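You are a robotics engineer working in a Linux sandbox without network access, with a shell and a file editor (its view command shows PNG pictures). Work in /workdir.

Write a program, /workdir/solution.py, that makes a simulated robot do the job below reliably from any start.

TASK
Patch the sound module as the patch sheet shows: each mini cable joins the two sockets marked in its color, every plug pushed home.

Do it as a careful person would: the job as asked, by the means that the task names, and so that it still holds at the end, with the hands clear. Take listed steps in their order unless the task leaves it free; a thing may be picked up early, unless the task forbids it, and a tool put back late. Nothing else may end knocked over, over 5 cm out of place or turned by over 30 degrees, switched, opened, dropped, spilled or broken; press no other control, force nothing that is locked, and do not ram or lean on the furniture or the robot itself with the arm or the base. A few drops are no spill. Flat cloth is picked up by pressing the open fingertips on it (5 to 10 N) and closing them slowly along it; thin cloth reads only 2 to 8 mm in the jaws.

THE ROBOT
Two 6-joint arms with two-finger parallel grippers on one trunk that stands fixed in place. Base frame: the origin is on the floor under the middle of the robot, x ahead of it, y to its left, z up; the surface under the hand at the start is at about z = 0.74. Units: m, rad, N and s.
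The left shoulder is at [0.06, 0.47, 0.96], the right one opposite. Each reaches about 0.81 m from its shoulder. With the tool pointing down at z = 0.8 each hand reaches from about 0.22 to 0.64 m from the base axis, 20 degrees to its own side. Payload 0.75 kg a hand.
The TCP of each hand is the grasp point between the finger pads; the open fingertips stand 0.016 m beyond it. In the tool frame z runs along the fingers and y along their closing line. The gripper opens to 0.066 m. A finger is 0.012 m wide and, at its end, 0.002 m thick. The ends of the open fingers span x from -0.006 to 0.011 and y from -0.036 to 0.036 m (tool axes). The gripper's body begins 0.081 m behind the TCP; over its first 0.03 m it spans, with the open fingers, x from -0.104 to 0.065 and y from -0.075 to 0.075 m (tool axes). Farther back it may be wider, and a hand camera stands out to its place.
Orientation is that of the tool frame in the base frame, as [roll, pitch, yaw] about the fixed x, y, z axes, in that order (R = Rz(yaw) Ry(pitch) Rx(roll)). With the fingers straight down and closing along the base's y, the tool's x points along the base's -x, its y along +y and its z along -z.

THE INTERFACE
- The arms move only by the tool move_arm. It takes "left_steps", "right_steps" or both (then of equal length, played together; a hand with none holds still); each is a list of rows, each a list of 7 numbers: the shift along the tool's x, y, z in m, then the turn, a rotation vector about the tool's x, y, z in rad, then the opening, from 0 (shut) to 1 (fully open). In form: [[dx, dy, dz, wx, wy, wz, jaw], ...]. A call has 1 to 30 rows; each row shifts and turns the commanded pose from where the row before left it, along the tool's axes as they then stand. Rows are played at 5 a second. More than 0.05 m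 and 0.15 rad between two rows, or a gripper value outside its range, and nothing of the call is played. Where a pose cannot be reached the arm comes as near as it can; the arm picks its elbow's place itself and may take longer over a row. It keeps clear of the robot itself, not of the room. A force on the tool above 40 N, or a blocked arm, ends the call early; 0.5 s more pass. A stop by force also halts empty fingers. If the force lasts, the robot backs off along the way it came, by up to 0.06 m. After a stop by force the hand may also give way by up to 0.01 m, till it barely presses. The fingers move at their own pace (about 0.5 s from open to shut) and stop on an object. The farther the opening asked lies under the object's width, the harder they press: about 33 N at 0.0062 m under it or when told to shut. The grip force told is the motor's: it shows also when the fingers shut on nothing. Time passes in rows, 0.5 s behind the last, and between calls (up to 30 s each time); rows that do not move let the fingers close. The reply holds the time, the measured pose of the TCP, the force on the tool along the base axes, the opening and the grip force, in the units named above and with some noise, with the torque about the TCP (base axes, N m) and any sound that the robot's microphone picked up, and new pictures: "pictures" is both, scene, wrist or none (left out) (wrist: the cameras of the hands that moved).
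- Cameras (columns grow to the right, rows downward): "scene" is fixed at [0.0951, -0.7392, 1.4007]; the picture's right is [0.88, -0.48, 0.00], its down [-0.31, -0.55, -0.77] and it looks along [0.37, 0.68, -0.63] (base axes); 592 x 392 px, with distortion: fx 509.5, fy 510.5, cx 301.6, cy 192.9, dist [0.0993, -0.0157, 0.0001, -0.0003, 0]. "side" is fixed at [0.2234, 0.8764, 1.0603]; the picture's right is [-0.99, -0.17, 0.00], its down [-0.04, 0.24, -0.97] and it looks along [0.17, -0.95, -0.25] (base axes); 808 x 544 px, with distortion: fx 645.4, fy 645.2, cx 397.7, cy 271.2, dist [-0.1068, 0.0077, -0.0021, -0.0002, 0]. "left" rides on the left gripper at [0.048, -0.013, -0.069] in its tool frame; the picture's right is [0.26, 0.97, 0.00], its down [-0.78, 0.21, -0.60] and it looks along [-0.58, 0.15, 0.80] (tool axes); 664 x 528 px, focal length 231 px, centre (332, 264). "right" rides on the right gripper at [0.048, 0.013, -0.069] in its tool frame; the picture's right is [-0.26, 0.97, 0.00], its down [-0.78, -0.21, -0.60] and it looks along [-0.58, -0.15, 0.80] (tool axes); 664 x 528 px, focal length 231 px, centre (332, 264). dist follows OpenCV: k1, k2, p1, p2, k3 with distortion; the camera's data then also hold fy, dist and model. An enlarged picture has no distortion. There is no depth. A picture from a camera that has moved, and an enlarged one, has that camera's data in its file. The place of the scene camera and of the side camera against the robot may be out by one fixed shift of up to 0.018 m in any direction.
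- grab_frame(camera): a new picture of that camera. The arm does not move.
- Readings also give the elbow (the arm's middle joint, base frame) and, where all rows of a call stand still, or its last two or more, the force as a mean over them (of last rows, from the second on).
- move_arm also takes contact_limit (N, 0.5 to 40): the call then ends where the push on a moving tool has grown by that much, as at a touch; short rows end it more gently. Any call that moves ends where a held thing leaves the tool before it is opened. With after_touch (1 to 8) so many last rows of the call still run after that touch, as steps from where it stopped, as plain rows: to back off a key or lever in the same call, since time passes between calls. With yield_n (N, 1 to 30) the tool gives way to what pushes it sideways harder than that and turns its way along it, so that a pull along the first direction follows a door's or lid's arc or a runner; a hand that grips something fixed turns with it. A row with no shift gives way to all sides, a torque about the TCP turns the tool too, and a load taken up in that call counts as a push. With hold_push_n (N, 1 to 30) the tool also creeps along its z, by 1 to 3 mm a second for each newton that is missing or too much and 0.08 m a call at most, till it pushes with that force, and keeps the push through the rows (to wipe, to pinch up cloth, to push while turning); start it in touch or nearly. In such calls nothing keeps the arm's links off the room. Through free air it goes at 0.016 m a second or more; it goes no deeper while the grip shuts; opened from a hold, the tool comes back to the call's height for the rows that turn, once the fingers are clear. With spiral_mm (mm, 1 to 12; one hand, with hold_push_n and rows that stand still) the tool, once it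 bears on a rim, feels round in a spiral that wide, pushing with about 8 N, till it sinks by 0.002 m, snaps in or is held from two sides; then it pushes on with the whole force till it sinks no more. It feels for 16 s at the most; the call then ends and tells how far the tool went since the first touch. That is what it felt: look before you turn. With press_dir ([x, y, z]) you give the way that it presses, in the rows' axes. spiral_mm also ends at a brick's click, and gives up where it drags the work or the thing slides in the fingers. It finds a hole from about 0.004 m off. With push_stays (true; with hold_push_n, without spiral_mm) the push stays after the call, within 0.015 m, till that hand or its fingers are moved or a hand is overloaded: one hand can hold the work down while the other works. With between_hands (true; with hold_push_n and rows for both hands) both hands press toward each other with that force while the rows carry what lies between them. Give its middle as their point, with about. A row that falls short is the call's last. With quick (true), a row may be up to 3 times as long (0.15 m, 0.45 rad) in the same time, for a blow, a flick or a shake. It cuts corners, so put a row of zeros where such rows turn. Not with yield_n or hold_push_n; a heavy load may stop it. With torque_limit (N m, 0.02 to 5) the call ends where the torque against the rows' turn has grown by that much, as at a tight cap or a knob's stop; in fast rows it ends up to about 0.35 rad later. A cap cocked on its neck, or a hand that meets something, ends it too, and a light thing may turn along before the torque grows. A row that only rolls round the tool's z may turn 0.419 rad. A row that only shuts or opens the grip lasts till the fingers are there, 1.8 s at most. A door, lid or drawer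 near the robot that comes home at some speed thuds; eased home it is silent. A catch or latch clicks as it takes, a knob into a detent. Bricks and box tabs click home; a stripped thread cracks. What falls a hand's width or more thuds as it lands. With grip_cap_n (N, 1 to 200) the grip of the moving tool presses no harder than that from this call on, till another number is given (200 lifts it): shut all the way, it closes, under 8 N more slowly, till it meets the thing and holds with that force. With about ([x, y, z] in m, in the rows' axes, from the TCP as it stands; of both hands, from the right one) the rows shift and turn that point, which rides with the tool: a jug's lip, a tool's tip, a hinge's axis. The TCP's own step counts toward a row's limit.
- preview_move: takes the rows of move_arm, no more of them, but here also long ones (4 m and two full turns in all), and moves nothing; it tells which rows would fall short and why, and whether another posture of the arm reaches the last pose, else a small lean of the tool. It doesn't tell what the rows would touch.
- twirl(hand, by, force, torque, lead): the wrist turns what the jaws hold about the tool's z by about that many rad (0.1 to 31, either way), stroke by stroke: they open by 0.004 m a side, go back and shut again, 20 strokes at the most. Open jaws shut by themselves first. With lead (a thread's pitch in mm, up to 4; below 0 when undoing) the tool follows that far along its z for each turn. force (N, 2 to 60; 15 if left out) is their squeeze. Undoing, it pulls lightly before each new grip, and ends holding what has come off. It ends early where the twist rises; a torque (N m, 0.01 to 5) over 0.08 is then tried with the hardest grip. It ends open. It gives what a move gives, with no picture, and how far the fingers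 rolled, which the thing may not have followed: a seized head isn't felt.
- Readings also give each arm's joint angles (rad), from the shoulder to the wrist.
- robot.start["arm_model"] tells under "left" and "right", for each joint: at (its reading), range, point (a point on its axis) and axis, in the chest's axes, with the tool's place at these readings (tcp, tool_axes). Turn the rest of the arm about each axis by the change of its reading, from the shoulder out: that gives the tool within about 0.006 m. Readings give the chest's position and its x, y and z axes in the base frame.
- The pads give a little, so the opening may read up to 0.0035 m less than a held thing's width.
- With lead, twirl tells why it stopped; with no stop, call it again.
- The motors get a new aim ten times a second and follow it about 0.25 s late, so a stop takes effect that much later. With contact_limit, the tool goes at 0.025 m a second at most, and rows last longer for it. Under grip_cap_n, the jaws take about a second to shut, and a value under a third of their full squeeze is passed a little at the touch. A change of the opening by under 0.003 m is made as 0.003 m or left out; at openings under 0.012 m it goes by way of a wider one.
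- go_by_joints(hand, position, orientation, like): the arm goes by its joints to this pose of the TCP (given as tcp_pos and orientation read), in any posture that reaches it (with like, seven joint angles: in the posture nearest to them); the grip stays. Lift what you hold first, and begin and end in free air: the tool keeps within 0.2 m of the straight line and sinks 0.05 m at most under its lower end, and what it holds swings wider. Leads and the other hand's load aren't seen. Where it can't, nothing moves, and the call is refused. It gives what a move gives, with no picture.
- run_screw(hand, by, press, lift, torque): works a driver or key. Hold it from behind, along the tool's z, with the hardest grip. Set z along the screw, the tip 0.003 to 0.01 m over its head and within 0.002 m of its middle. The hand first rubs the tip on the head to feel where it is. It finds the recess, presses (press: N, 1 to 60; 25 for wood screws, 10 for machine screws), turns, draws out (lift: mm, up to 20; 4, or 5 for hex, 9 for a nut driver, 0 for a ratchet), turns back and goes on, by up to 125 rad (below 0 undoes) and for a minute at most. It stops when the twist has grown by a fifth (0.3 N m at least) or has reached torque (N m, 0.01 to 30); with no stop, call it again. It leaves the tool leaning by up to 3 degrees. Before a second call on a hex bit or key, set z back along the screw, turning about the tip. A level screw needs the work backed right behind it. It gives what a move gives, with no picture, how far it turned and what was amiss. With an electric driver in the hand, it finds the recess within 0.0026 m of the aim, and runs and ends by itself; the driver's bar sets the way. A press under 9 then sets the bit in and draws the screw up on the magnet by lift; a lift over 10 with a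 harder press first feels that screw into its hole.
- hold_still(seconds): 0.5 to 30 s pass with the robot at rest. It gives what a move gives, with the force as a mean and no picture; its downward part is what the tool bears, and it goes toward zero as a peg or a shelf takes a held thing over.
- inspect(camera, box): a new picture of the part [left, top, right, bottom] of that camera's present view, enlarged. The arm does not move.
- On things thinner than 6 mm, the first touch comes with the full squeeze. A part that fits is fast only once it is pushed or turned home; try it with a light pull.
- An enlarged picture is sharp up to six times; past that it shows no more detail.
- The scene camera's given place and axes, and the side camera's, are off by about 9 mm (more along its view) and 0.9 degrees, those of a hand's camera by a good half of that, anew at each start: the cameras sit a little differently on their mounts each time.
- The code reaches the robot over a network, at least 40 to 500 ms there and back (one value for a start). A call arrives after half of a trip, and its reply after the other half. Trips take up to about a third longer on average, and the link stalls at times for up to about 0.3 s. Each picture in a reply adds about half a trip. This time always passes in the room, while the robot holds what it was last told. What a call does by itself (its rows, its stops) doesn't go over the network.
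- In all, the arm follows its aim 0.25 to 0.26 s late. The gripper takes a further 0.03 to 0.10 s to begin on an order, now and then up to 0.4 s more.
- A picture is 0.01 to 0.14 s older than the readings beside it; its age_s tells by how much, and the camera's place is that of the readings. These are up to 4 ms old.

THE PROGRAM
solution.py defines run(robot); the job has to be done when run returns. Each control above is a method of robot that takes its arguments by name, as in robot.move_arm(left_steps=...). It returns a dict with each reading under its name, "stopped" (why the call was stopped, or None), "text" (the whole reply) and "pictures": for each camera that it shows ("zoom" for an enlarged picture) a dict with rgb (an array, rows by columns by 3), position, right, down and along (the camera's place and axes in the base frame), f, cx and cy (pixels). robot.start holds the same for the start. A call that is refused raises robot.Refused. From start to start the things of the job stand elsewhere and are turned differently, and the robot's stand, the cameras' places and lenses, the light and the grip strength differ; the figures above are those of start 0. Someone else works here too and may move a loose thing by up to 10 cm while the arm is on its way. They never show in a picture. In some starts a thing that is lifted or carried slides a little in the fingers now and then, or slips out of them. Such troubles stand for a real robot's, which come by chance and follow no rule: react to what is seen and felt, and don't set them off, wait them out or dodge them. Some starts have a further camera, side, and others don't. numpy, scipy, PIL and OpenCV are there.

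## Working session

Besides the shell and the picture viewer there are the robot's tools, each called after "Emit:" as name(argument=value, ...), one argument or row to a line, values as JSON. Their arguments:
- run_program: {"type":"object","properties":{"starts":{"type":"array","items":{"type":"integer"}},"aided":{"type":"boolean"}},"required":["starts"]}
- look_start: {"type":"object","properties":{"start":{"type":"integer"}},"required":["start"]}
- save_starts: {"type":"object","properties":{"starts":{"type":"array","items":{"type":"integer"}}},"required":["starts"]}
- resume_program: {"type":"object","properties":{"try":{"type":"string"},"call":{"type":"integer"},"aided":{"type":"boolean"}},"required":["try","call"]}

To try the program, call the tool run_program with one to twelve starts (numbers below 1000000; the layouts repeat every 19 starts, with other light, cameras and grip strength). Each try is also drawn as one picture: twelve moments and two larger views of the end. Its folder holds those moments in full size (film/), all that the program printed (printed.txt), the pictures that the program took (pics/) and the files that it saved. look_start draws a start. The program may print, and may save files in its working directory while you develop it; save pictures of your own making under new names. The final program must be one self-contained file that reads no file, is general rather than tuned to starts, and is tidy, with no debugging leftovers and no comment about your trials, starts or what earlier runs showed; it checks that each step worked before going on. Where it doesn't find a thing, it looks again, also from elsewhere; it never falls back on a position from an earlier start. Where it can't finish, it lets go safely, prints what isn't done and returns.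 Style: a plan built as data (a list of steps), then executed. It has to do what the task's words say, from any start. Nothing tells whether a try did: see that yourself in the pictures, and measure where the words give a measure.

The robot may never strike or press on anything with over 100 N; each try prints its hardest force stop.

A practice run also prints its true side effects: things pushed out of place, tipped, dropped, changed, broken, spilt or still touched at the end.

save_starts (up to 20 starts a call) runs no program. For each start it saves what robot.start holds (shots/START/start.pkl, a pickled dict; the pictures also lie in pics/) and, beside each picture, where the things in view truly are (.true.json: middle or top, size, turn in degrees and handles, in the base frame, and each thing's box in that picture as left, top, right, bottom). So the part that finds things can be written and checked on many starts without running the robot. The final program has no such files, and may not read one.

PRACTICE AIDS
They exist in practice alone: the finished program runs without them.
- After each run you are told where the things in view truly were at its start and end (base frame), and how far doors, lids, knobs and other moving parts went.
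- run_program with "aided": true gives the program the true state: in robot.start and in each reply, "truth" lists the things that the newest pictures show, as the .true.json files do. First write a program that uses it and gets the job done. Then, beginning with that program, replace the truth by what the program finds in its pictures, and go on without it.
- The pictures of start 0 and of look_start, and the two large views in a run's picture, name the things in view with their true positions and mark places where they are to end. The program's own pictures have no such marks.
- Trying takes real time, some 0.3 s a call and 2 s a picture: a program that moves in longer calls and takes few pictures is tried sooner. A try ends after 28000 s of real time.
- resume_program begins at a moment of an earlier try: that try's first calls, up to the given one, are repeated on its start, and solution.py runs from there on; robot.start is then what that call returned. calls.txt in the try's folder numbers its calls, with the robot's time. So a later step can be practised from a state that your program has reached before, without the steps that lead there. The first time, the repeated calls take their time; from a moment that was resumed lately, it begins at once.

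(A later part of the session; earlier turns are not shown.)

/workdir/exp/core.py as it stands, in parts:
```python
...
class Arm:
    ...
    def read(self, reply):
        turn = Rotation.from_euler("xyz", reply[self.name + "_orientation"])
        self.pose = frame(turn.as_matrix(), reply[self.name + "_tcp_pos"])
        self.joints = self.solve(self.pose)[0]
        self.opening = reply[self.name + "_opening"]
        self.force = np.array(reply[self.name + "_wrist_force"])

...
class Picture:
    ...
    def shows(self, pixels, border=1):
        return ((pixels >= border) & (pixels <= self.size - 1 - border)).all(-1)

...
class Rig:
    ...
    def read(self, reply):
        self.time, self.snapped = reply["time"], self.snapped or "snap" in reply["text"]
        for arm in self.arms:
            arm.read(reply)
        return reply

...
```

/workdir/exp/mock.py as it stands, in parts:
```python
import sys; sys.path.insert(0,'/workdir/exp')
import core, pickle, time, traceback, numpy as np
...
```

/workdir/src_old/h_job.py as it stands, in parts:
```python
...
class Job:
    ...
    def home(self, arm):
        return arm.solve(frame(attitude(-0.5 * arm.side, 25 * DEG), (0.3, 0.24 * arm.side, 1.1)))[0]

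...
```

```bash
cd /workdir; grep -v "# DEV" src/i_hold.py | sed -n 1,300p
```

```text
# ------------------------------------------------------------- holding plugs

class Hold:
    """A way to hold a plug.

    angle is that between the fingers and the pin, which leans toward the camera; the fingers
    meet the axis so far back from the pin's tip, and so deep along their own length.
    """

    def __init__(self, angle, back, depth):
        self.angle, self.back = np.asarray(angle), back
        self.point = np.array([FINGER_MIDDLE, 0, FINGER_END - depth])

    def tool(self, plug, closing):
        """Tool poses that hold the plug so, once fingers that close along the given directions have squared it."""
        axis, angle = unit(plug[:3, 2] - (closing @ plug[:3, 2])[..., None] * closing), self.angle[..., None]
        z = axis * np.cos(angle) + np.cross(axis, closing) * np.sin(angle)
        axes = np.stack(np.broadcast_arrays(np.cross(closing, z), closing, z), -1)
        return frame(axes, on_axis(plug, self.back) - axes @ self.point)

    def plug(self):
        """The plug's frame in the tool frame."""
        return plug_frame(self.point, about(Y, self.angle)[:, 2], self.back)


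# Holds for plugging in; the flatter ones reach farther.
INSERTS = [Hold(angle * DEG, 0.030, 0.009) for angle in (48, 51.5, 55)]
# A hold that keeps the fingers clear of a cable that curls behind its plug.
BY_THE_FRONT = Hold(75 * DEG, 0.021, 0.008)
PICK_DEPTH, NARROW, ONE_PLUG = 0.0038, 0.024, (0.006, 0.0115)
CABLE, HANGING_Z, CLOSE, RAKE_LEAN = 0.3, 1.0, 0.025, 35 * DEG
# How far the hand leans to swivel a plug on the table, and how much farther till its housing is just clear of the table.
SWIVEL_TILT, FURTHER_TILT = 43 * DEG, 5 * DEG
PIVOT, HOUSING = np.array([(FINGER_MIDDLE, 0, FINGER_END - PICK_DEPTH), (-0.104, 0, -0.1)])
DRAWN_IN = np.array([0.001, 0, -0.002])  # how closing fingers shift a hanging plug
# How far from its expected place a held plug is searched for, in the tool frame: along, across and out of the
# fingers' plane; and how far turned in and out of that plane.
GRIP_RANGES = np.array([0.01, 0.008, 0.002, 0.55, 0.3])
LEEWAY = 1.25  # the misfit that is put up with where gripping anew would cost much


class Grip:
    """What a hand holds: a cable's colour and the plug's frame in the tool frame."""

    def __init__(self, colour, plug):
        self.colour, self.plug = colour, plug
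        self.unseen = self.failures = 0
        self.socket = None  # the socket that the pin is in
        self.evaded = []  # for each try that the cable's other plug has evaded, the way that the hand leant
        self.forget_sightings()

    def forget_sightings(self):
        self.bearings, self.ranges = collections.deque(maxlen=3), collections.deque(maxlen=9)
        self.merit = 0.0  # that of the clearest sighting
        self.landed = False  # once the tip has touched the panel, touch tells its range better than sight

    def note(self, plug, merit, eye):
        """Take in one more sighting of the plug's ends. A picture tells their bearings well, but their ranges badly."""
        ends = on_axis(plug, np.array([0, BARREL_END])) - eye
        self.bearings.append(unit(ends))
        if not (self.landed and len(self.ranges) > 2):
            self.ranges.append(length(ends))
        tip, rear = eye + unit(np.median(self.bearings, 0)) * np.median(self.ranges, 0)[:, None]
        self.plug, self.merit = plug_frame(tip, unit(tip - rear)), max(self.merit, merit)

    def angle(self):
        """The angle between the fingers and the pin."""
        return np.arctan2(self.plug[0, 2], self.plug[2, 2])

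    def reach(self):
        """How far back from the pin's tip the fingers meet the plug's axis, and how deep along their own length."""
        back = (self.plug[0, 3] - FINGER_MIDDLE) / max(self.plug[0, 2], 0.1)
        return back, FINGER_END - on_axis(self.plug, back)[2]

    def misfit(self, side):
        """How far the plug is from sitting as it should for entering a socket; up to 1 will do."""
        back, depth = self.reach()
        return 0.3 * self.failures + max(
            abs(depth - 0.011) / 0.012, abs(back - 0.03) / 0.01, abs(self.angle() / DEG - 48) / 18, abs(self.plug[1, 2]) / 0.3,
            (0.026 - clearance(self.plug, side)) / 0.02, 0.72 * np.sqrt(self.unseen))

    def firm(self, side):
        """Whether the plug can be pushed home as it is held."""
        return self.reach()[1] > 0.005 and clearance(self.plug, side) > PIN + 0.005


def clearance(held, side):
    """How far the whole hand stays behind the tip of a held plug."""
    spheres = hand_spheres(side, 2 * BARREL_RADIUS)
    return ((held[:3, 3] - spheres[:, :3]) @ held[:3, 2] - spheres[:, 3]).min()


def upright(held, point, back, headings):
    """Tool poses, toward the headings, that have a held plug pin down through point, so far back from its tip."""
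    axes = aligning(held[:3, 2], -Z)
    axes = about(Z, headings - np.arctan2(axes[1, 2], axes[0, 2])) @ axes
    return frame(axes, point - axes @ on_axis(held, back))


def leant(pose, angle):
    """A pose for swivelling with the hand leant farther, about its fingertips; or less far, about its housing."""
    centre = PIVOT if angle > 0 else HOUSING
    return pose @ frame(about(Y, angle), centre) @ shift(-centre)


def facing(plug):
    """A frame at the plug's middle with x along its pin and z toward the origin, as far as that goes."""
    middle, x = on_axis(plug, PLUG_MIDDLE), plug[:3, 2]
    y = unit(np.cross(x, middle))
    return frame(np.transpose([x, y, np.cross(x, y)]), middle)


def fit_grip(arm, picture):
    """Measure in a picture how the plug sits in the fingers; tells whether it was seen."""
    grip, tool = arm.grip, inverse(arm.mount)
    along, across = about(Y, grip.angle())[:, [2, 0]].T
    ranges = GRIP_RANGES[:, None] * [along, across, Y, across, Y] @ tool[:3, :3].T
    likeness, before = picture.likeness(grip.colour), tool @ grip.plug
    plug, merit = fit_plug(picture, likeness, before, ranges)
    gain = merit - plug_merits(picture, softened(picture, likeness, before), before[:3, 3], before[:3, 2])
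    if merit < 0.72:
        return False
    if gain > 0.25 + 0.5 * max(0, grip.merit - merit):  # it has moved
        grip.forget_sightings()
    if merit > grip.merit - 0.2:  # else it is partly hidden
        grip.note(arm.mount @ plug, merit, arm.mount[:3, 3])
    grip.unseen = 0
    return True


def covered(picture, points, colours):
    """For points in the base frame, whether the picture shows one of the colours there."""
    pixels = picture.pixel(carry(inverse(picture.pose), points))
    return picture.shows(pixels) & (np.max([sample(picture.likeness(colour), pixels) for colour in colours], 0) > 0.6)


def flanks(picture, plug, backs):
    """How much of the table is covered by cables to the left and to the right of a lying plug, so far back from its tip."""
    along, aside = combinations(np.linspace(-0.008, 0.008, 13), np.arange(0.0075, 0.017, 0.001))
    places, aside = on_axis(plug, np.add.outer(backs, along)) - 0.003 * Z, np.outer(aside, unit(np.cross(Z, plug[:3, 2])))
    return np.array([covered(picture, places + sign * aside, COLOURS).mean(-1) for sign in (1, -1)])


class Handling:
    """Picks a cable up and passes its ends between the hands till both hold them fit to plug in."""

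    def __init__(self, rig, survey):
        self.rig, self.survey, self.world, self.arms = rig, survey, rig.world, rig.arms
        self.partings = collections.Counter()  # for each colour, how often its plugs were parted from their neighbours
        self.picks = collections.Counter()  # for each colour and arm, how often that arm has gone for it

    def glimpse(self, arm, colour, plug, spread, hanging):
        """The plugs that one picture shows around the expected one, the nearest first."""
        middle = on_axis(plug, PLUG_MIDDLE)
        picture = self.rig.look(arm, middle, 2 * spread + 0.06)
        plane, eye = picture.pose @ facing(inverse(picture.pose) @ plug), picture.pose[:3, 3]
        search = self.survey.lenient(LYING_NEAR) if not hanging else HANGING_ANYWHERE if spread > 0.04 else HANGING_NEAR
        seen = plugs_in(picture, colour, plane, spread, search)
        seen = [plug for plug in seen if length(np.cross(unit(on_axis(plug, PLUG_MIDDLE) - eye), middle - eye)) < 1.3 * spread]
        return sorted(seen, key=lambda plug: length(on_axis(plug, PLUG_MIDDLE) - middle))

    def sight(self, arm, colour, plug, spreads, hanging=True):
        """The plug that is expected about there, as the hand sees it now; what a wide look finds is looked at closely."""
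        for spread in spreads:
            for seen in self.glimpse(arm, colour, plug, spread, hanging)[:2]:
                closer = self.glimpse(arm, colour, seen, CLOSE, hanging) if spread > 0.05 and hanging else [seen]
                if closer:
                    return closer[0]
            self.rig.wait(1)
        raise Trouble(f"the {colour} plug is not where it was expected")

    def note_grip(self, arm, colour, hold):
        """Check that the shut fingers hold one plug, and note it."""
        if not ONE_PLUG[0] < arm.opening < ONE_PLUG[1]:
            raise Trouble(f"the {arm.name} hand did not get the {colour} plug alone")
        arm.grip = Grip(colour, hold.plug())

    def shut(self, arm, colour, hold):
        self.rig.set_jaw(arm, 0)
        self.note_grip(arm, colour, hold)

    def look_at_grip(self, arm):
        return self.rig.look(arm, carry(arm.pose, on_axis(arm.grip.plug, 0.022)), 0.07)

    def see_grip(self, arm):
        """Measure the grip in a close picture; tells whether the plug was seen, and counts the times that it was not."""
        arm.grip.unseen += 1
        return fit_grip(arm, self.look_at_grip(arm))

    def let_go(self, arm):
        arm.grip = None
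        self.rig.set_jaw(arm, NARROW)

    # ---- picking a cable off the table

    def pick_options(self, picture, colour, plug):
        """For each hand its best way to pick a lying plug, as (cost, arm, plug, hold, pose).

        No cable should lie under the fingers, nor across the plug, least of all ahead of the fingers.
        """
        rolls, angles, backs = combinations(np.arange(-30, 31, 10) * DEG, np.arange(75, 126, 10) * DEG, np.linspace(0.0215, 0.0305, 4))
        flat = plug_frame(on_axis(plug, PLUG_MIDDLE), level(plug[:3, 2]), PLUG_MIDDLE)
        poses = Hold(angles, backs, PICK_DEPTH).tool(flat, about(flat[:3, 2], rolls) @ np.cross(flat[:3, 2], Z))
        clutter = flanks(picture, plug, backs).mean(0)
        along = np.arange(0.002, 0.07, 0.001)
        crossed = covered(picture, on_axis(plug, along) + 0.004 * Z, set(COLOURS) - {colour})
        burden = (crossed * np.where(along < backs[:, None] + 0.008, 3, 1)).max(1)
        for arm in self.arms:
            joints, margin = arm.solve(poses)
            costs = (3 * (angles - 85 * DEG) ** 2 + 8 * rolls ** 2 + 200 * abs(backs - 0.0245)
                     + 5 * np.tanh(8 * clutter) + burden + length(plug[:3, 3] - arm.shoulder)
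                     + crowding(self.world.gaps(arm, joints, NARROW)[:, 1:] - 0.003, 0.025).sum(1)
                     + cramp(np.minimum(margin, arm.solve(shift(0.06 * Z) @ poses)[1]))
                     + self.rig.whim * self.rig.chance.normal())
            best = costs.argmin()
            yield costs[best], arm, plug, Hold(angles[best], backs[best], PICK_DEPTH), poses[best]

    def wall_side(self, plug, room):
        """The side on which the module leaves a plug on the table less than this room: 1 for its left, -1 for its right, else 0."""
        sides = on_axis(plug, BARREL_END) + np.outer((room, -room), unit(np.cross(Z, plug[:3, 2])))
        return (1, -1) @ self.world.over_module(sides, 0).astype(int)

    def pick(self, colour, handicap=lambda arm: 0):
        """Find a loose plug and pick it up, swivelled in the grip for plugging in; handicap is a cost for either arm."""
        self.world.hanging = None
        for picture, plugs in self.survey.search(colour):
            options = [option for plug in plugs for option in self.pick_options(picture, colour, plug)]
            cost, arm, plug, hold, pose = min(options, key=lambda option: option[0] + handicap(option[1]) + 3 * self.picks[colour, option[1]])
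            if cost < 17:
                break
        else:
            raise Trouble(f"no {colour} plug was found within reach")
        left, right = flanks(picture, plug, np.array([hold.back]))[:, 0]
        may_part = self.partings[colour] < 4 and on_axis(plug, PLUG_END)[2] < TABLE_Z + 0.028
        hemmed_in = max(left, right) > 0.75 or self.wall_side(plug, 0.028)
        if (may_part and hemmed_in) or (not self.go_down(arm, colour, plug, hold, pose, NARROW) and may_part):
            self.part(arm, colour, plug, 1 if left > right else -1)
            return self.pick(colour, handicap)
        self.picks[colour, arm] += 1
        self.rig.set_jaw(arm, 0, grip_cap_n=14)
        if arm.opening > ONE_PLUG[1]:
            self.pass_over_neighbour(arm)
        place = carry(arm.pose, hold.point)
        self.rig.straight(arm, shift(0.01 * Z) @ arm.pose, pace=0.35)
        self.note_grip(arm, colour, hold)
        self.draw_forward(arm, level(plug[:3, 2]))

        def clutter(places):
            around = places[:, None] + 0.004 * np.array(list(itertools.product(range(-3, 4), range(-3, 4), [-1])))
            own = covered(picture, around, [colour]) & (length(places - on_axis(plug, hold.back))[:, None] > 0.015)
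            return 3 * np.tanh(8 * (covered(picture, around, set(COLOURS) - {colour}) | own).mean(1))

        self.swivel(arm, self.resting(arm, place, clutter))

    def go_down(self, arm, colour, plug, hold, pose, opening):
        """Bring the fingers, opened so far, down to the table at a lying plug; tells whether they got there."""
        other = self.rig.other(arm)
        arm.jaw = opening / FULL_OPENING
        self.rig.route({arm: arm.solve(shift(0.05 * np.cross(pose[:3, 1], level(plug[:3, 2]))) @ pose)[0], other: other.home})
        return self.touch_down(arm, self.come_over(arm, colour, plug, hold, 0.005 if opening else 0.0022) + 0.002)

    def part(self, arm, colour, plug, side):
        """Put the shut fingers down between a plug's cable and what lies close beside it (1: to its left), and open them.

        Near the module they lean away from its wall instead, and rake the plug out.
        """
        self.partings[colour] += 1
        if arm.pose[2, 3] < PANEL_Z:
            self.rig.straight(arm, shift(0.04 * Z) @ arm.pose)
        angles, right, wall = np.arange(75, 126, 10) * DEG, unit(np.cross(plug[:3, 2], Z)), self.wall_side(plug, 0.048)
        behind = Hold(angles, PLUG_END + 0.008, PICK_DEPTH)
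        behind.point += 0 if wall else 0.0045 * side * Y
        poses = behind.tool(plug, about(plug[:3, 2], wall * RAKE_LEAN) @ right)
        joints = self.rig.cheapest(arm, poses, abs(angles - 90 * DEG) + cramp(arm.solve(shift(0.06 * Z) @ poses)[1]), "the plugs")
        self.go_down(arm, colour, plug, behind, arm.links(joints)[0], 0)
        if wall:
            self.rig.press(arm, shift(np.outer(np.linspace(0.005, 0.05, 10), wall * right)) @ arm.pose, np.ones(10))
        else:
            self.rig.set_jaw(arm, np.clip(2 * self.world.gaps(arm, arm.joints, 0.02)[1:].min(), NARROW, 0.05))
        self.rig.straight(arm, shift(0.05 * Z) @ arm.pose, pace=0.4)

    def draw_forward(self, arm, forward):
        """Raise the plug and draw it forward as far as there is room, out from under a cable that may lie across it."""
        draws = np.linspace(0, 0.05, 6)
        poses = shift(np.outer(draws, forward) + 0.02 * Z) @ arm.pose
        joints, margin = arm.solve(poses)
        slack = CABLE_REACH - self.rig.tether([poses[:, :3, 3]] * 2)
        room = np.min([self.world.gaps(arm, joints)[:, 1:].min(1), margin, slack], 0)
        self.rig.straight(arm, poses[(draws + 5 * np.minimum.accumulate(room).clip(None, 0.02)).argmax()], pace=0.4)

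    def come_over(self, arm, colour, plug, hold, aside):
        """By sight, bring the fingers a little above a lying plug, at most so far aside; tells how far they have to sink then."""
        first = plug
        for tries in range(7):
            if abs(plug[2, 2]) < 0.25:
                plug = plug_frame(on_axis(plug, PLUG_MIDDLE), level(plug[:3, 2]), PLUG_MIDDLE)
            plug = self.sight(arm, colour, plug, (CLOSE, 0.045, 0.07), hanging=False)
            if length(level(plug[:3, 2]) - level(first[:3, 2])) > 20 * DEG or length((plug - first)[:2, 3]) > 0.028:
```

```bash
cd /workdir; grep -v "# DEV" src/i_hold.py | sed -n '301,$p'
```

```text
                raise Trouble(f"the {colour} plug has been moved")
            way = on_axis(plug, hold.back) + 0.009 * Z - carry(arm.pose, hold.point)
            misses = way @ level(plug[:3, 2]) / 0.004, way @ arm.pose[:3, 1] / aside, way[2] / 0.005
            if length(np.array(misses)) < max(1, 0.3 * tries + 0.1):
                return 0.009 - way[2]
            way[2] = max(way[2], TABLE_Z + 0.008 - carry(arm.pose, hold.point)[2]) + 0.016 * (length(way[:2]) > 0.01)
            self.rig.straight(arm, shift(way) @ arm.pose, pace=0.45)
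        raise Trouble(f"the {arm.name} hand does not get over the {colour} plug")

    def touch_down(self, arm, distance):
        """Lower the fingertips till they rest lightly on the table; tells whether they got there."""
        goal = arm.pose[2, 3] - distance
        self.rig.press(arm, shift(np.outer((0.4, 0.8, 1, 1), -distance * Z)) @ arm.pose, (0, 1, 2, -2))
        return arm.pose[2, 3] - goal < 0.0095

    def pass_over_neighbour(self, arm):
        """Another cable is caught beside the plug: narrow the fingers above it, so that they come down inside it."""
        low = arm.pose
        self.rig.set_jaw(arm, 0.018)
        for _ in range(4):
            if arm.pose[2, 3] < low[2, 3] + 0.0035:
                self.rig.straight(arm, shift(0.0055 * Z) @ low)
        self.rig.set_jaw(arm, 0.0115)
        self.touch_down(arm, arm.pose[2, 3] - low[2, 3] + 0.002)
        self.rig.set_jaw(arm, 0)

    def resting(self, arm, place, clutter=lambda places: 0):
        """A pose near a place in which the held plug lies on the table and the hand leans over its cable.

        Other places are taken only near the module, where the table surely is.
        """
        grid = np.transpose(combinations(np.arange(-0.13, 0.08, 0.02), np.arange(-0.34, 0.35, 0.02), [0]))
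        places = np.vstack([place, self.world.panel[:3, 3] + grid]) * (1, 1, 0) + (TABLE_Z + 0.005) * Z
        costs = (15 * length(places - place) + clutter(places) + 99 * self.world.over_module(places, 0.018)
                 + 80 * (self.rig.tether([places] * 2) + 0.02 - CABLE_REACH).clip(0))
        which, headings = combinations(np.argsort(costs)[:70], np.arange(0, 360, 15) * DEG)
        axes = attitude(headings, SWIVEL_TILT, np.pi)
        poses = frame(axes, places[which] - axes @ PIVOT)
        joints, margins = arm.solve(np.array([poses, retracted(poses, 0.03), leant(poses, FURTHER_TILT)]))
        gaps = self.world.gaps(arm, joints)[..., 1:].min((0, 2))
        costs = (costs[which] + 0.8 * abs(joints[0] - arm.joints)[:, 3:].sum(1) + np.where(gaps > 0.006, 0, np.inf)
                 + 2 * cramp(margins.min(0)))
        return arm.links(self.rig.cheapest(arm, poses, costs, "a free place on the table"))[0]

    def press_rear(self, arm, poses, forces):
        """Press the held plug on the table through these poses; tells whether it has turned far enough."""
        self.rig.press(arm, poses, forces)
        arm.grip.forget_sightings()
        return self.see_grip(arm) and clearance(arm.grip.plug, arm.side) > 0.012

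    def swivel(self, arm, pose):
        """Press the rear of the lightly held plug on the table, so that it turns between the fingers; then grip it hard."""
        self.rig.route({arm: arm.solve(retracted(pose, 0.03))[0]})
        arm.grip.plug = frame(about(Y, 60 * DEG - arm.grip.angle()), PIVOT) @ shift(-PIVOT) @ arm.grip.plug
        landing = blend(arm.pose, pose, np.array([0.3, 0.6, 0.8, 1]))
        leaning = blend(pose, leant(pose, FURTHER_TILT), np.array([0, 0.4, 0.7, 1, 1]))
        if not self.press_rear(arm, np.vstack([landing, leaning]), (0, 0, 1, 3, 3, 3, 3, 3, 0)):
            # Fingertips that touch down early leave room to lean farther; otherwise the housing has touched first.
            pose, way = shift(-0.002 * Z) @ arm.pose, 1 if carry(arm.pose, PIVOT)[2] > TABLE_Z + 0.0115 else -1
            for angle in way * np.array([3.5, 6, -3.5]) * DEG:
                if self.press_rear(arm, blend(arm.pose, leant(pose, angle), np.array([0.3, 0.6, 0.8, 1, 1, 1])), (1, 3, 3, 3, 3, 0)):
                    break
        self.rig.straight(arm, shift(0.03 * Z) @ arm.pose, pace=0.5)
        self.rig.set_jaw(arm, 0, grip_cap_n=200)

    def lift(self, arm):
        """Raise the held end, as nearly straight up as the arm can, till the cable hangs clear.

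        The hand first turns its cable's side inward: later, with its fingers level, that turn would wind the cable round them.
        """
        outward = level(arm.pose[:3, 3] - arm.shoulder)
        turns, pitches, reaches = combinations(np.arange(-30, 31, 15) * DEG, np.arange(0, 131, 10) * DEG, np.arange(-0.15, 0.151, 0.03))
        axes = attitude(np.arctan2(outward[1], outward[0]) + turns, pitches, arm.side * 80 * DEG)
        for height in (TABLE_Z + 0.18, HANGING_Z + 0.27):
            if height > arm.pose[2, 3] + 0.04:
                poses = frame(axes, (*arm.pose[:2, 3], height) + np.outer(reaches, outward))
                self.rig.route({arm: self.rig.cheapest(arm, poses, pitches + abs(turns) + 15 * abs(reaches), "up")})

    def pick_up(self, colour):
        """Pick a cable up by one plug, and lift it till the other one hangs free."""
        self.pick(colour)
        self.lift(self.rig.holders()[0])

    # ---- taking the hanging end

    def middle(self, taker=None):
        """Where the hands meet: over the module, so that a cable that slips lands within reach; a little toward the taker."""
        return np.array([np.clip(self.world.panel[0, 3] - 0.07, 0.31, 0.41), 0.02 * taker.side if taker else 0, HANGING_Z])

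    def presenting(self, arm):
        """Joints that hold the cable's end so that its other plug hangs in the middle.

        One finger is above the other, so a pull cannot swivel the plug, and the cable leaves on the robot's side.
        """
        turns, pitches, rolls = combinations(np.arange(20, 101, 10) * DEG, np.arange(50, 101, 10) * DEG, np.arange(60, 106, 15) * DEG)
        axes = attitude(-arm.side * turns, pitches, arm.side * rolls)
        cable_end = self.middle(self.rig.other(arm)) + (CABLE + 0.01) * Z + 0.02 * axes @ arm.grip.plug[:3, 2]
        poses = frame(axes, cable_end - axes @ on_axis(arm.grip.plug, PLUG_END))
        costs = 0.5 * abs(turns - 60 * DEG) + abs(pitches - 80 * DEG) + abs(rolls - 90 * DEG)
        return self.rig.cheapest(arm, poses, costs, "the middle", further=lambda joints: 0.5 * abs(joints - arm.joints).max(1))

    def letting_hang(self, arm, hanging):
        """Joints that hold the plug pin down at a place."""
        outward, turns = level(hanging - arm.shoulder), np.arange(-70, 71, 10) * DEG
        poses = upright(arm.grip.plug, hanging, PLUG_MIDDLE, np.arctan2(outward[1], outward[0]) + turns)
        costs = abs(turns) + 3 * cramp(arm.solve(shift(-0.06 * Z) @ np.array([poses, retracted(poses, 0.07)]))[1].min(0))
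        return self.rig.cheapest(arm, poses, costs, "the middle", further=lambda joints: 0.3 * abs(joints - arm.joints).max(1))

    def approach(self, arm, plug, hold, distance, inertia):
        """Joints that stand a distance short of holding a hanging plug, with the hand clear of its cable.

        The cable has to pass on the hand's inner side, or it would catch on the housing once the hands are level.
        """
        other = self.rig.other(arm)
        turns, leans = combinations(np.arange(-70, 71, 10) * DEG, np.arange(-35, 36, 7) * DEG)
        sideways = unit(np.cross(-plug[:3, 2], about(Z, turns) @ level(plug[:3, 3] - arm.shoulder)))
        poses = hold.tool(plug, np.cos(leans)[:, None] * sideways + np.outer(np.sin(leans), plug[:3, 2]))
        body = hand_spheres(arm.side, FULL_OPENING)[:BODY_SPHERES]
        centres = body[:, :3] @ np.swapaxes(poses[:, :3, :3], 1, 2) + poses[:, None, :3, 3]
        rear = on_axis(plug, 0.065)
        cable = np.vstack([np.linspace(rear, end, 20) for end in (self.middle(arm) + CABLE * Z, rear + 0.2 * Z, on_axis(plug, 0.14))])
        gaps = (length(centres[:, :, None] - cable) - body[:, 3:]).min((1, 2))
        postures, margin = arm.solve(poses)
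        costs = (7 * (1 - gaps / 0.065).clip(0) ** 2 + 3 * leans ** 2 + 3 * (arm.side * leans < -0.01) + 0.5 * turns ** 2
                 + 2 * cramp(margin / 1.3) + 3 * cramp((postures[:, 2] - JOINT_LOW[2]) / 2.8)
                 + sum(3 * (1 - length(poses[:, :3, 0] - way) / 0.7).clip(0) for way in other.grip.evaded[-2:]))

        def further(joints):
            near = arm.solve(retracted(arm.links(joints)[0], -distance))[0]
            gaps = gap_between((arm, other), (np.array([joints, near]), other.joints)).min(0)
            return inertia * abs(joints - arm.joints).max(1) + 5 * crowding(gaps, 0.05)

        return self.rig.cheapest(arm, retracted(poses, distance), costs, "the hanging plug", further=further)

    def come_round(self, arm, colour, plug, hold):
        """By sight, bring the open fingers round a hanging plug."""
        first, dodges = plug, 0
        for tries in range(8):
            before, plug = plug, self.sight(arm, colour, plug, (CLOSE, 0.045, 0.08))
            dodges += tries > 1 and length(on_axis(plug, hold.back) - on_axis(before, hold.back)) > 0.011
            if dodges > 1 or length(plug[:3, 2] - first[:3, 2]) > 30 * DEG:
                raise Trouble(f"the {arm.name} hand pushes the {colour} plug away")
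            offset = carry(inverse(arm.pose), on_axis(plug, hold.back)) + DRAWN_IN - hold.point
            pose = hold.tool(plug, arm.pose[:3, 1]) @ shift(DRAWN_IN)
            turn = length(rotation_vector(inverse(arm.pose) @ pose)) if tries < 4 else 0
            misses = offset @ about(Y, hold.angle) / (0.003, 0.007, 0.0035)
            if max(length(misses), turn / (4 * DEG)) < max(1, 0.3 * tries + 0.1):
                return
            if turn < 2.5 * DEG:
                pose = arm.pose @ shift(offset)
            if length(offset) > 0.04 or abs(offset[1]) > arm.opening / 2 - 0.012:
                pose = retracted(pose, 0.022)
            self.rig.straight(arm, pose, pace=0.45)
        raise Trouble(f"the {arm.name} hand does not get round the {colour} plug")

    def let_hang(self, taker, holder):
        """Bring the taker's end down and let it hang; tells where its plug then is."""
        self.spread()
        self.rig.route({holder: self.presenting(holder), taker: self.letting_hang(taker, self.middle(taker) + 0.03 * Z)})
        plug = shift(-0.02 * Z) @ taker.pose @ taker.grip.plug
        taker.grip, holder.grip.evaded = None, []
        self.rig.set_jaw(taker, FULL_OPENING)
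        self.rig.straight(taker, retracted(taker.pose, 0.08))
        return self.sight(taker, holder.grip.colour, plug_frame(on_axis(plug, PLUG_MIDDLE), -Z, PLUG_MIDDLE), (0.06, 0.12))

    def find_hanging(self, taker, holder, hold):
        """Hold the cable up in the middle and find its free plug; a curled cable hangs less far down."""
        taker.jaw = 1.0
        for rise, distance in ((0, 0.14), (0.09, 0.17), (0, 0.22)):
            plug = plug_frame(self.middle(taker) + rise * Z, -Z, PLUG_MIDDLE)
            goals = {} if rise or distance > 0.2 else {holder: self.presenting(holder)}
            self.rig.route({**goals, taker: self.approach(taker, plug, hold, distance, 0 if goals else 0.4)}, floor=HANGING_Z + 0.22)
            self.rig.wait(1.5)
            with contextlib.suppress(Trouble):
                return self.sight(taker, holder.grip.colour, plug, (0.08, 0.14))
            self.rig.check_grips()
        raise Trouble("the cable's free plug was not seen")

    def take_hanging(self, taker, hold):
        """Let the cable hang from the other hand, and take its free end."""
        holder = self.rig.other(taker)
        grip, top = holder.grip, self.middle(taker) + CABLE * Z
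        if len(grip.evaded) % 3 == 2 and not taker.grip:
            hold = BY_THE_FRONT
        self.world.hanging = box_along(self.middle(taker), top, 0.02)
        plug = self.let_hang(taker, holder) if taker.grip else self.find_hanging(taker, holder, hold)
        self.world.hanging = box_along(plug[:3, 3], top, 0.015)
        self.rig.route({taker: self.approach(taker, plug, hold, 0.08, 0.4)})
        grip.evaded.append(taker.pose[:3, 0])
        self.come_round(taker, grip.colour, plug, hold)
        self.shut(taker, grip.colour, hold)
        grip.evaded, self.world.hanging = [], None
        self.rig.straight(taker, shift(0.04 * Z + 0.03 * level(taker.shoulder - taker.pose[:3, 3])) @ taker.pose)
        self.see_grip(taker)

    def spread(self):
        """Hold both ends side by side, with their pins down."""
        goals, turns = {}, np.arange(10, 81, 10) * DEG
        for arm in self.arms:
            held = arm.grip.plug if arm.grip.misfit(arm.side) < LEEWAY else INSERTS[0].plug()
            poses = upright(held, self.middle() + (0, 0.1 * arm.side, 0.08), PLUG_MIDDLE, -arm.side * turns)
            goals[arm] = self.rig.cheapest(arm, poses, abs(turns - 45 * DEG), "the middle")
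        self.rig.route(goals)

    def put_down(self):
        """Lay a held cable on the table: beside the module, or in front of it once its other end is plugged in."""
        if len(self.rig.holders()) == 2 and not any(arm.grip.socket for arm in self.arms):
            with contextlib.suppress(Trouble):
                self.spread()
        for arm in sorted(self.rig.holders(), key=lambda arm: arm.pose[2, 3]):
            colour, other = arm.grip.colour, self.rig.other(arm)
            if not (arm.grip.socket or other.grip):
                place = arm.pose[:3, 3] * (1, 1, 0) + TABLE_Z * Z
                if colour not in self.world.entered.values():
                    # The free plug lands far back, and the cable is laid from there toward the robot.
                    far, place = (self.world.panel[:3, 3] + (x, 0.29 * arm.side, TABLE_Z - PANEL_Z) for x in (0.08, -0.07))
                    self.lift(arm)
                    self.rig.route({arm: self.survey.view(arm, far, 0.36), other: other.home})
                with contextlib.suppress(Trouble):
                    pose = self.resting(arm, place)
                    self.rig.route({arm: arm.solve(retracted(pose, 0.03))[0], other: other.home})
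                    self.rig.straight(arm, retracted(pose, 0.01), pace=0.4)
            self.rig.dropped[colour] = arm.pose[:3, 3]
            self.let_go(arm)
            self.rig.withdraw(arm, 0.06)
```

```bash
cd /workdir; python3 - <<'E'
s=open('src/a_geometry.py').read()
head='''"""Patches the sound module as its patch sheet shows.

The hands' cameras find the module, read the sheet and find the cables. For each cable, one hand picks up a plug and
the other takes the end that hangs down; each pin is steered into its socket by sight and pushed till it is home.
The plan is a list of steps, built from what is known and built anew whenever a step has not had its effect.
"""
'''
open('src/a_geometry.py','w').write(head+s)
E
python3 build.py final; cp -r src src_039; mkdir -p /tmp/fin; sed "s#sys.path.insert(0,'/workdir/exp')#sys.path.insert(0,'/tmp/fin')#" exp/mock.py > /tmp/fin/mock.py; cp solution.py /tmp/fin/core.py; cd /tmp/fin; (python3 mock.py 8 1 -f > /tmp/a.txt 2>&1 & python3 mock.py 12 5 -s > /tmp/b.txt 2>&1; wait); grep -v "{'[tmp]" /tmp/a.txt /tmp/b.txt | cut -c1-170; cd /workdir; head -16 solution.py
```

```text
/tmp/a.txt:    ! blue: fault restart
/tmp/a.txt:    ! red: the red cable slipped out of the left hand
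/tmp/a.txt:    ! purple: fault bad last
/tmp/a.txt:8 seated 12 t 881 cpu 26 {'blue': 4, 'red': 1, 'purple': 1} gybrpo
/tmp/a.txt:    ! yellow: the yellow cable slipped out of the right hand
/tmp/a.txt:    ! purple: fault restart
/tmp/a.txt:    ! red: fault bad last
/tmp/a.txt:1 seated 12 t 920 cpu 26 {'yellow': 1, 'purple': 4, 'red': 1} gypbro
/tmp/a.txt:{'find_module': 3, 'read_sheet': 3, 'find_cables': 4, 'pick_up': 81, 'swivel.pick': 127, 'lift': 90, 'take_hanging': 119, 'spread': 44, 'take_ends': 6, 'hover'
/tmp/b.txt:      weak right (1, 2) 1.2 3.7
/tmp/b.txt:    ! green: the right arm lacks the travel for a hard push
/tmp/b.txt:      weak left (1, 0) 1.3 3.2
/tmp/b.txt:    ! yellow: the left arm lacks the travel for a hard push
/tmp/b.txt:      weak right (2, 5) 1.4 inf
/tmp/b.txt:    ! blue: the right arm lacks the travel for a hard push
/tmp/b.txt:      weak right (2, 5) 1.4 inf
/tmp/b.txt:    ! blue: the blue plug is jammed
/tmp/b.txt:      weak right (2, 5) 1.4 inf
/tmp/b.txt:    ! blue: the right arm lacks the travel for a hard push
/tmp/b.txt:12 seated 12 t 872 cpu 19 {'green': 1, 'yellow': 1, 'blue': 3} gybrpo
/tmp/b.txt:      weak right (1, 2) 4.7 1.2
/tmp/b.txt:    ! green: the right arm lacks the travel for a hard push
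/tmp/b.txt:      weak left (1, 0) 1.6 inf
/tmp/b.txt:    ! yellow: the left arm lacks the travel for a hard push
/tmp/b.txt:      weak left (1, 0) 1.6 inf
/tmp/b.txt:    ! yellow: the yellow plug is jammed
/tmp/b.txt:      weak left (1, 0) 1.6 inf
/tmp/b.txt:    ! yellow: the left arm lacks the travel for a hard push
/tmp/b.txt:      weak right (2, 5) 1.9 9.7
/tmp/b.txt:    ! blue: the right arm lacks the travel for a hard push
/tmp/b.txt:      weak right (2, 5) 1.9 12.5
/tmp/b.txt:    ! blue: the blue plug is jammed
/tmp/b.txt:      weak right (2, 5) 1.9 12.5
/tmp/b.txt:    ! blue: the right arm lacks the travel for a hard push
/tmp/b.txt:5 seated 12 t 969 cpu 24 {'green': 1, 'yellow': 3, 'blue': 3} gyrpbo
/tmp/b.txt:{'find_module': 3, 'read_sheet': 2, 'find_cables': 4, 'pick_up': 70, 'swivel.pick': 81, 'lift': 73, 'take_hanging': 87, 'spread': 35, 'take_ends': 5, 'hover': 
"""Patches the sound module as its patch sheet shows.

The hands' cameras find the module, read the sheet and find the cables. For each cable, one hand picks up a plug and
the other takes the end that hangs down; each pin is steered into its socket by sight and pushed till it is home.
The plan is a list of steps, built from what is known and built anew whenever a step has not had its effect.
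"""
import collections
import contextlib
import functools
import itertools
import re

import cv2
import numpy as np
from scipy.spatial.transform import Rotation
```

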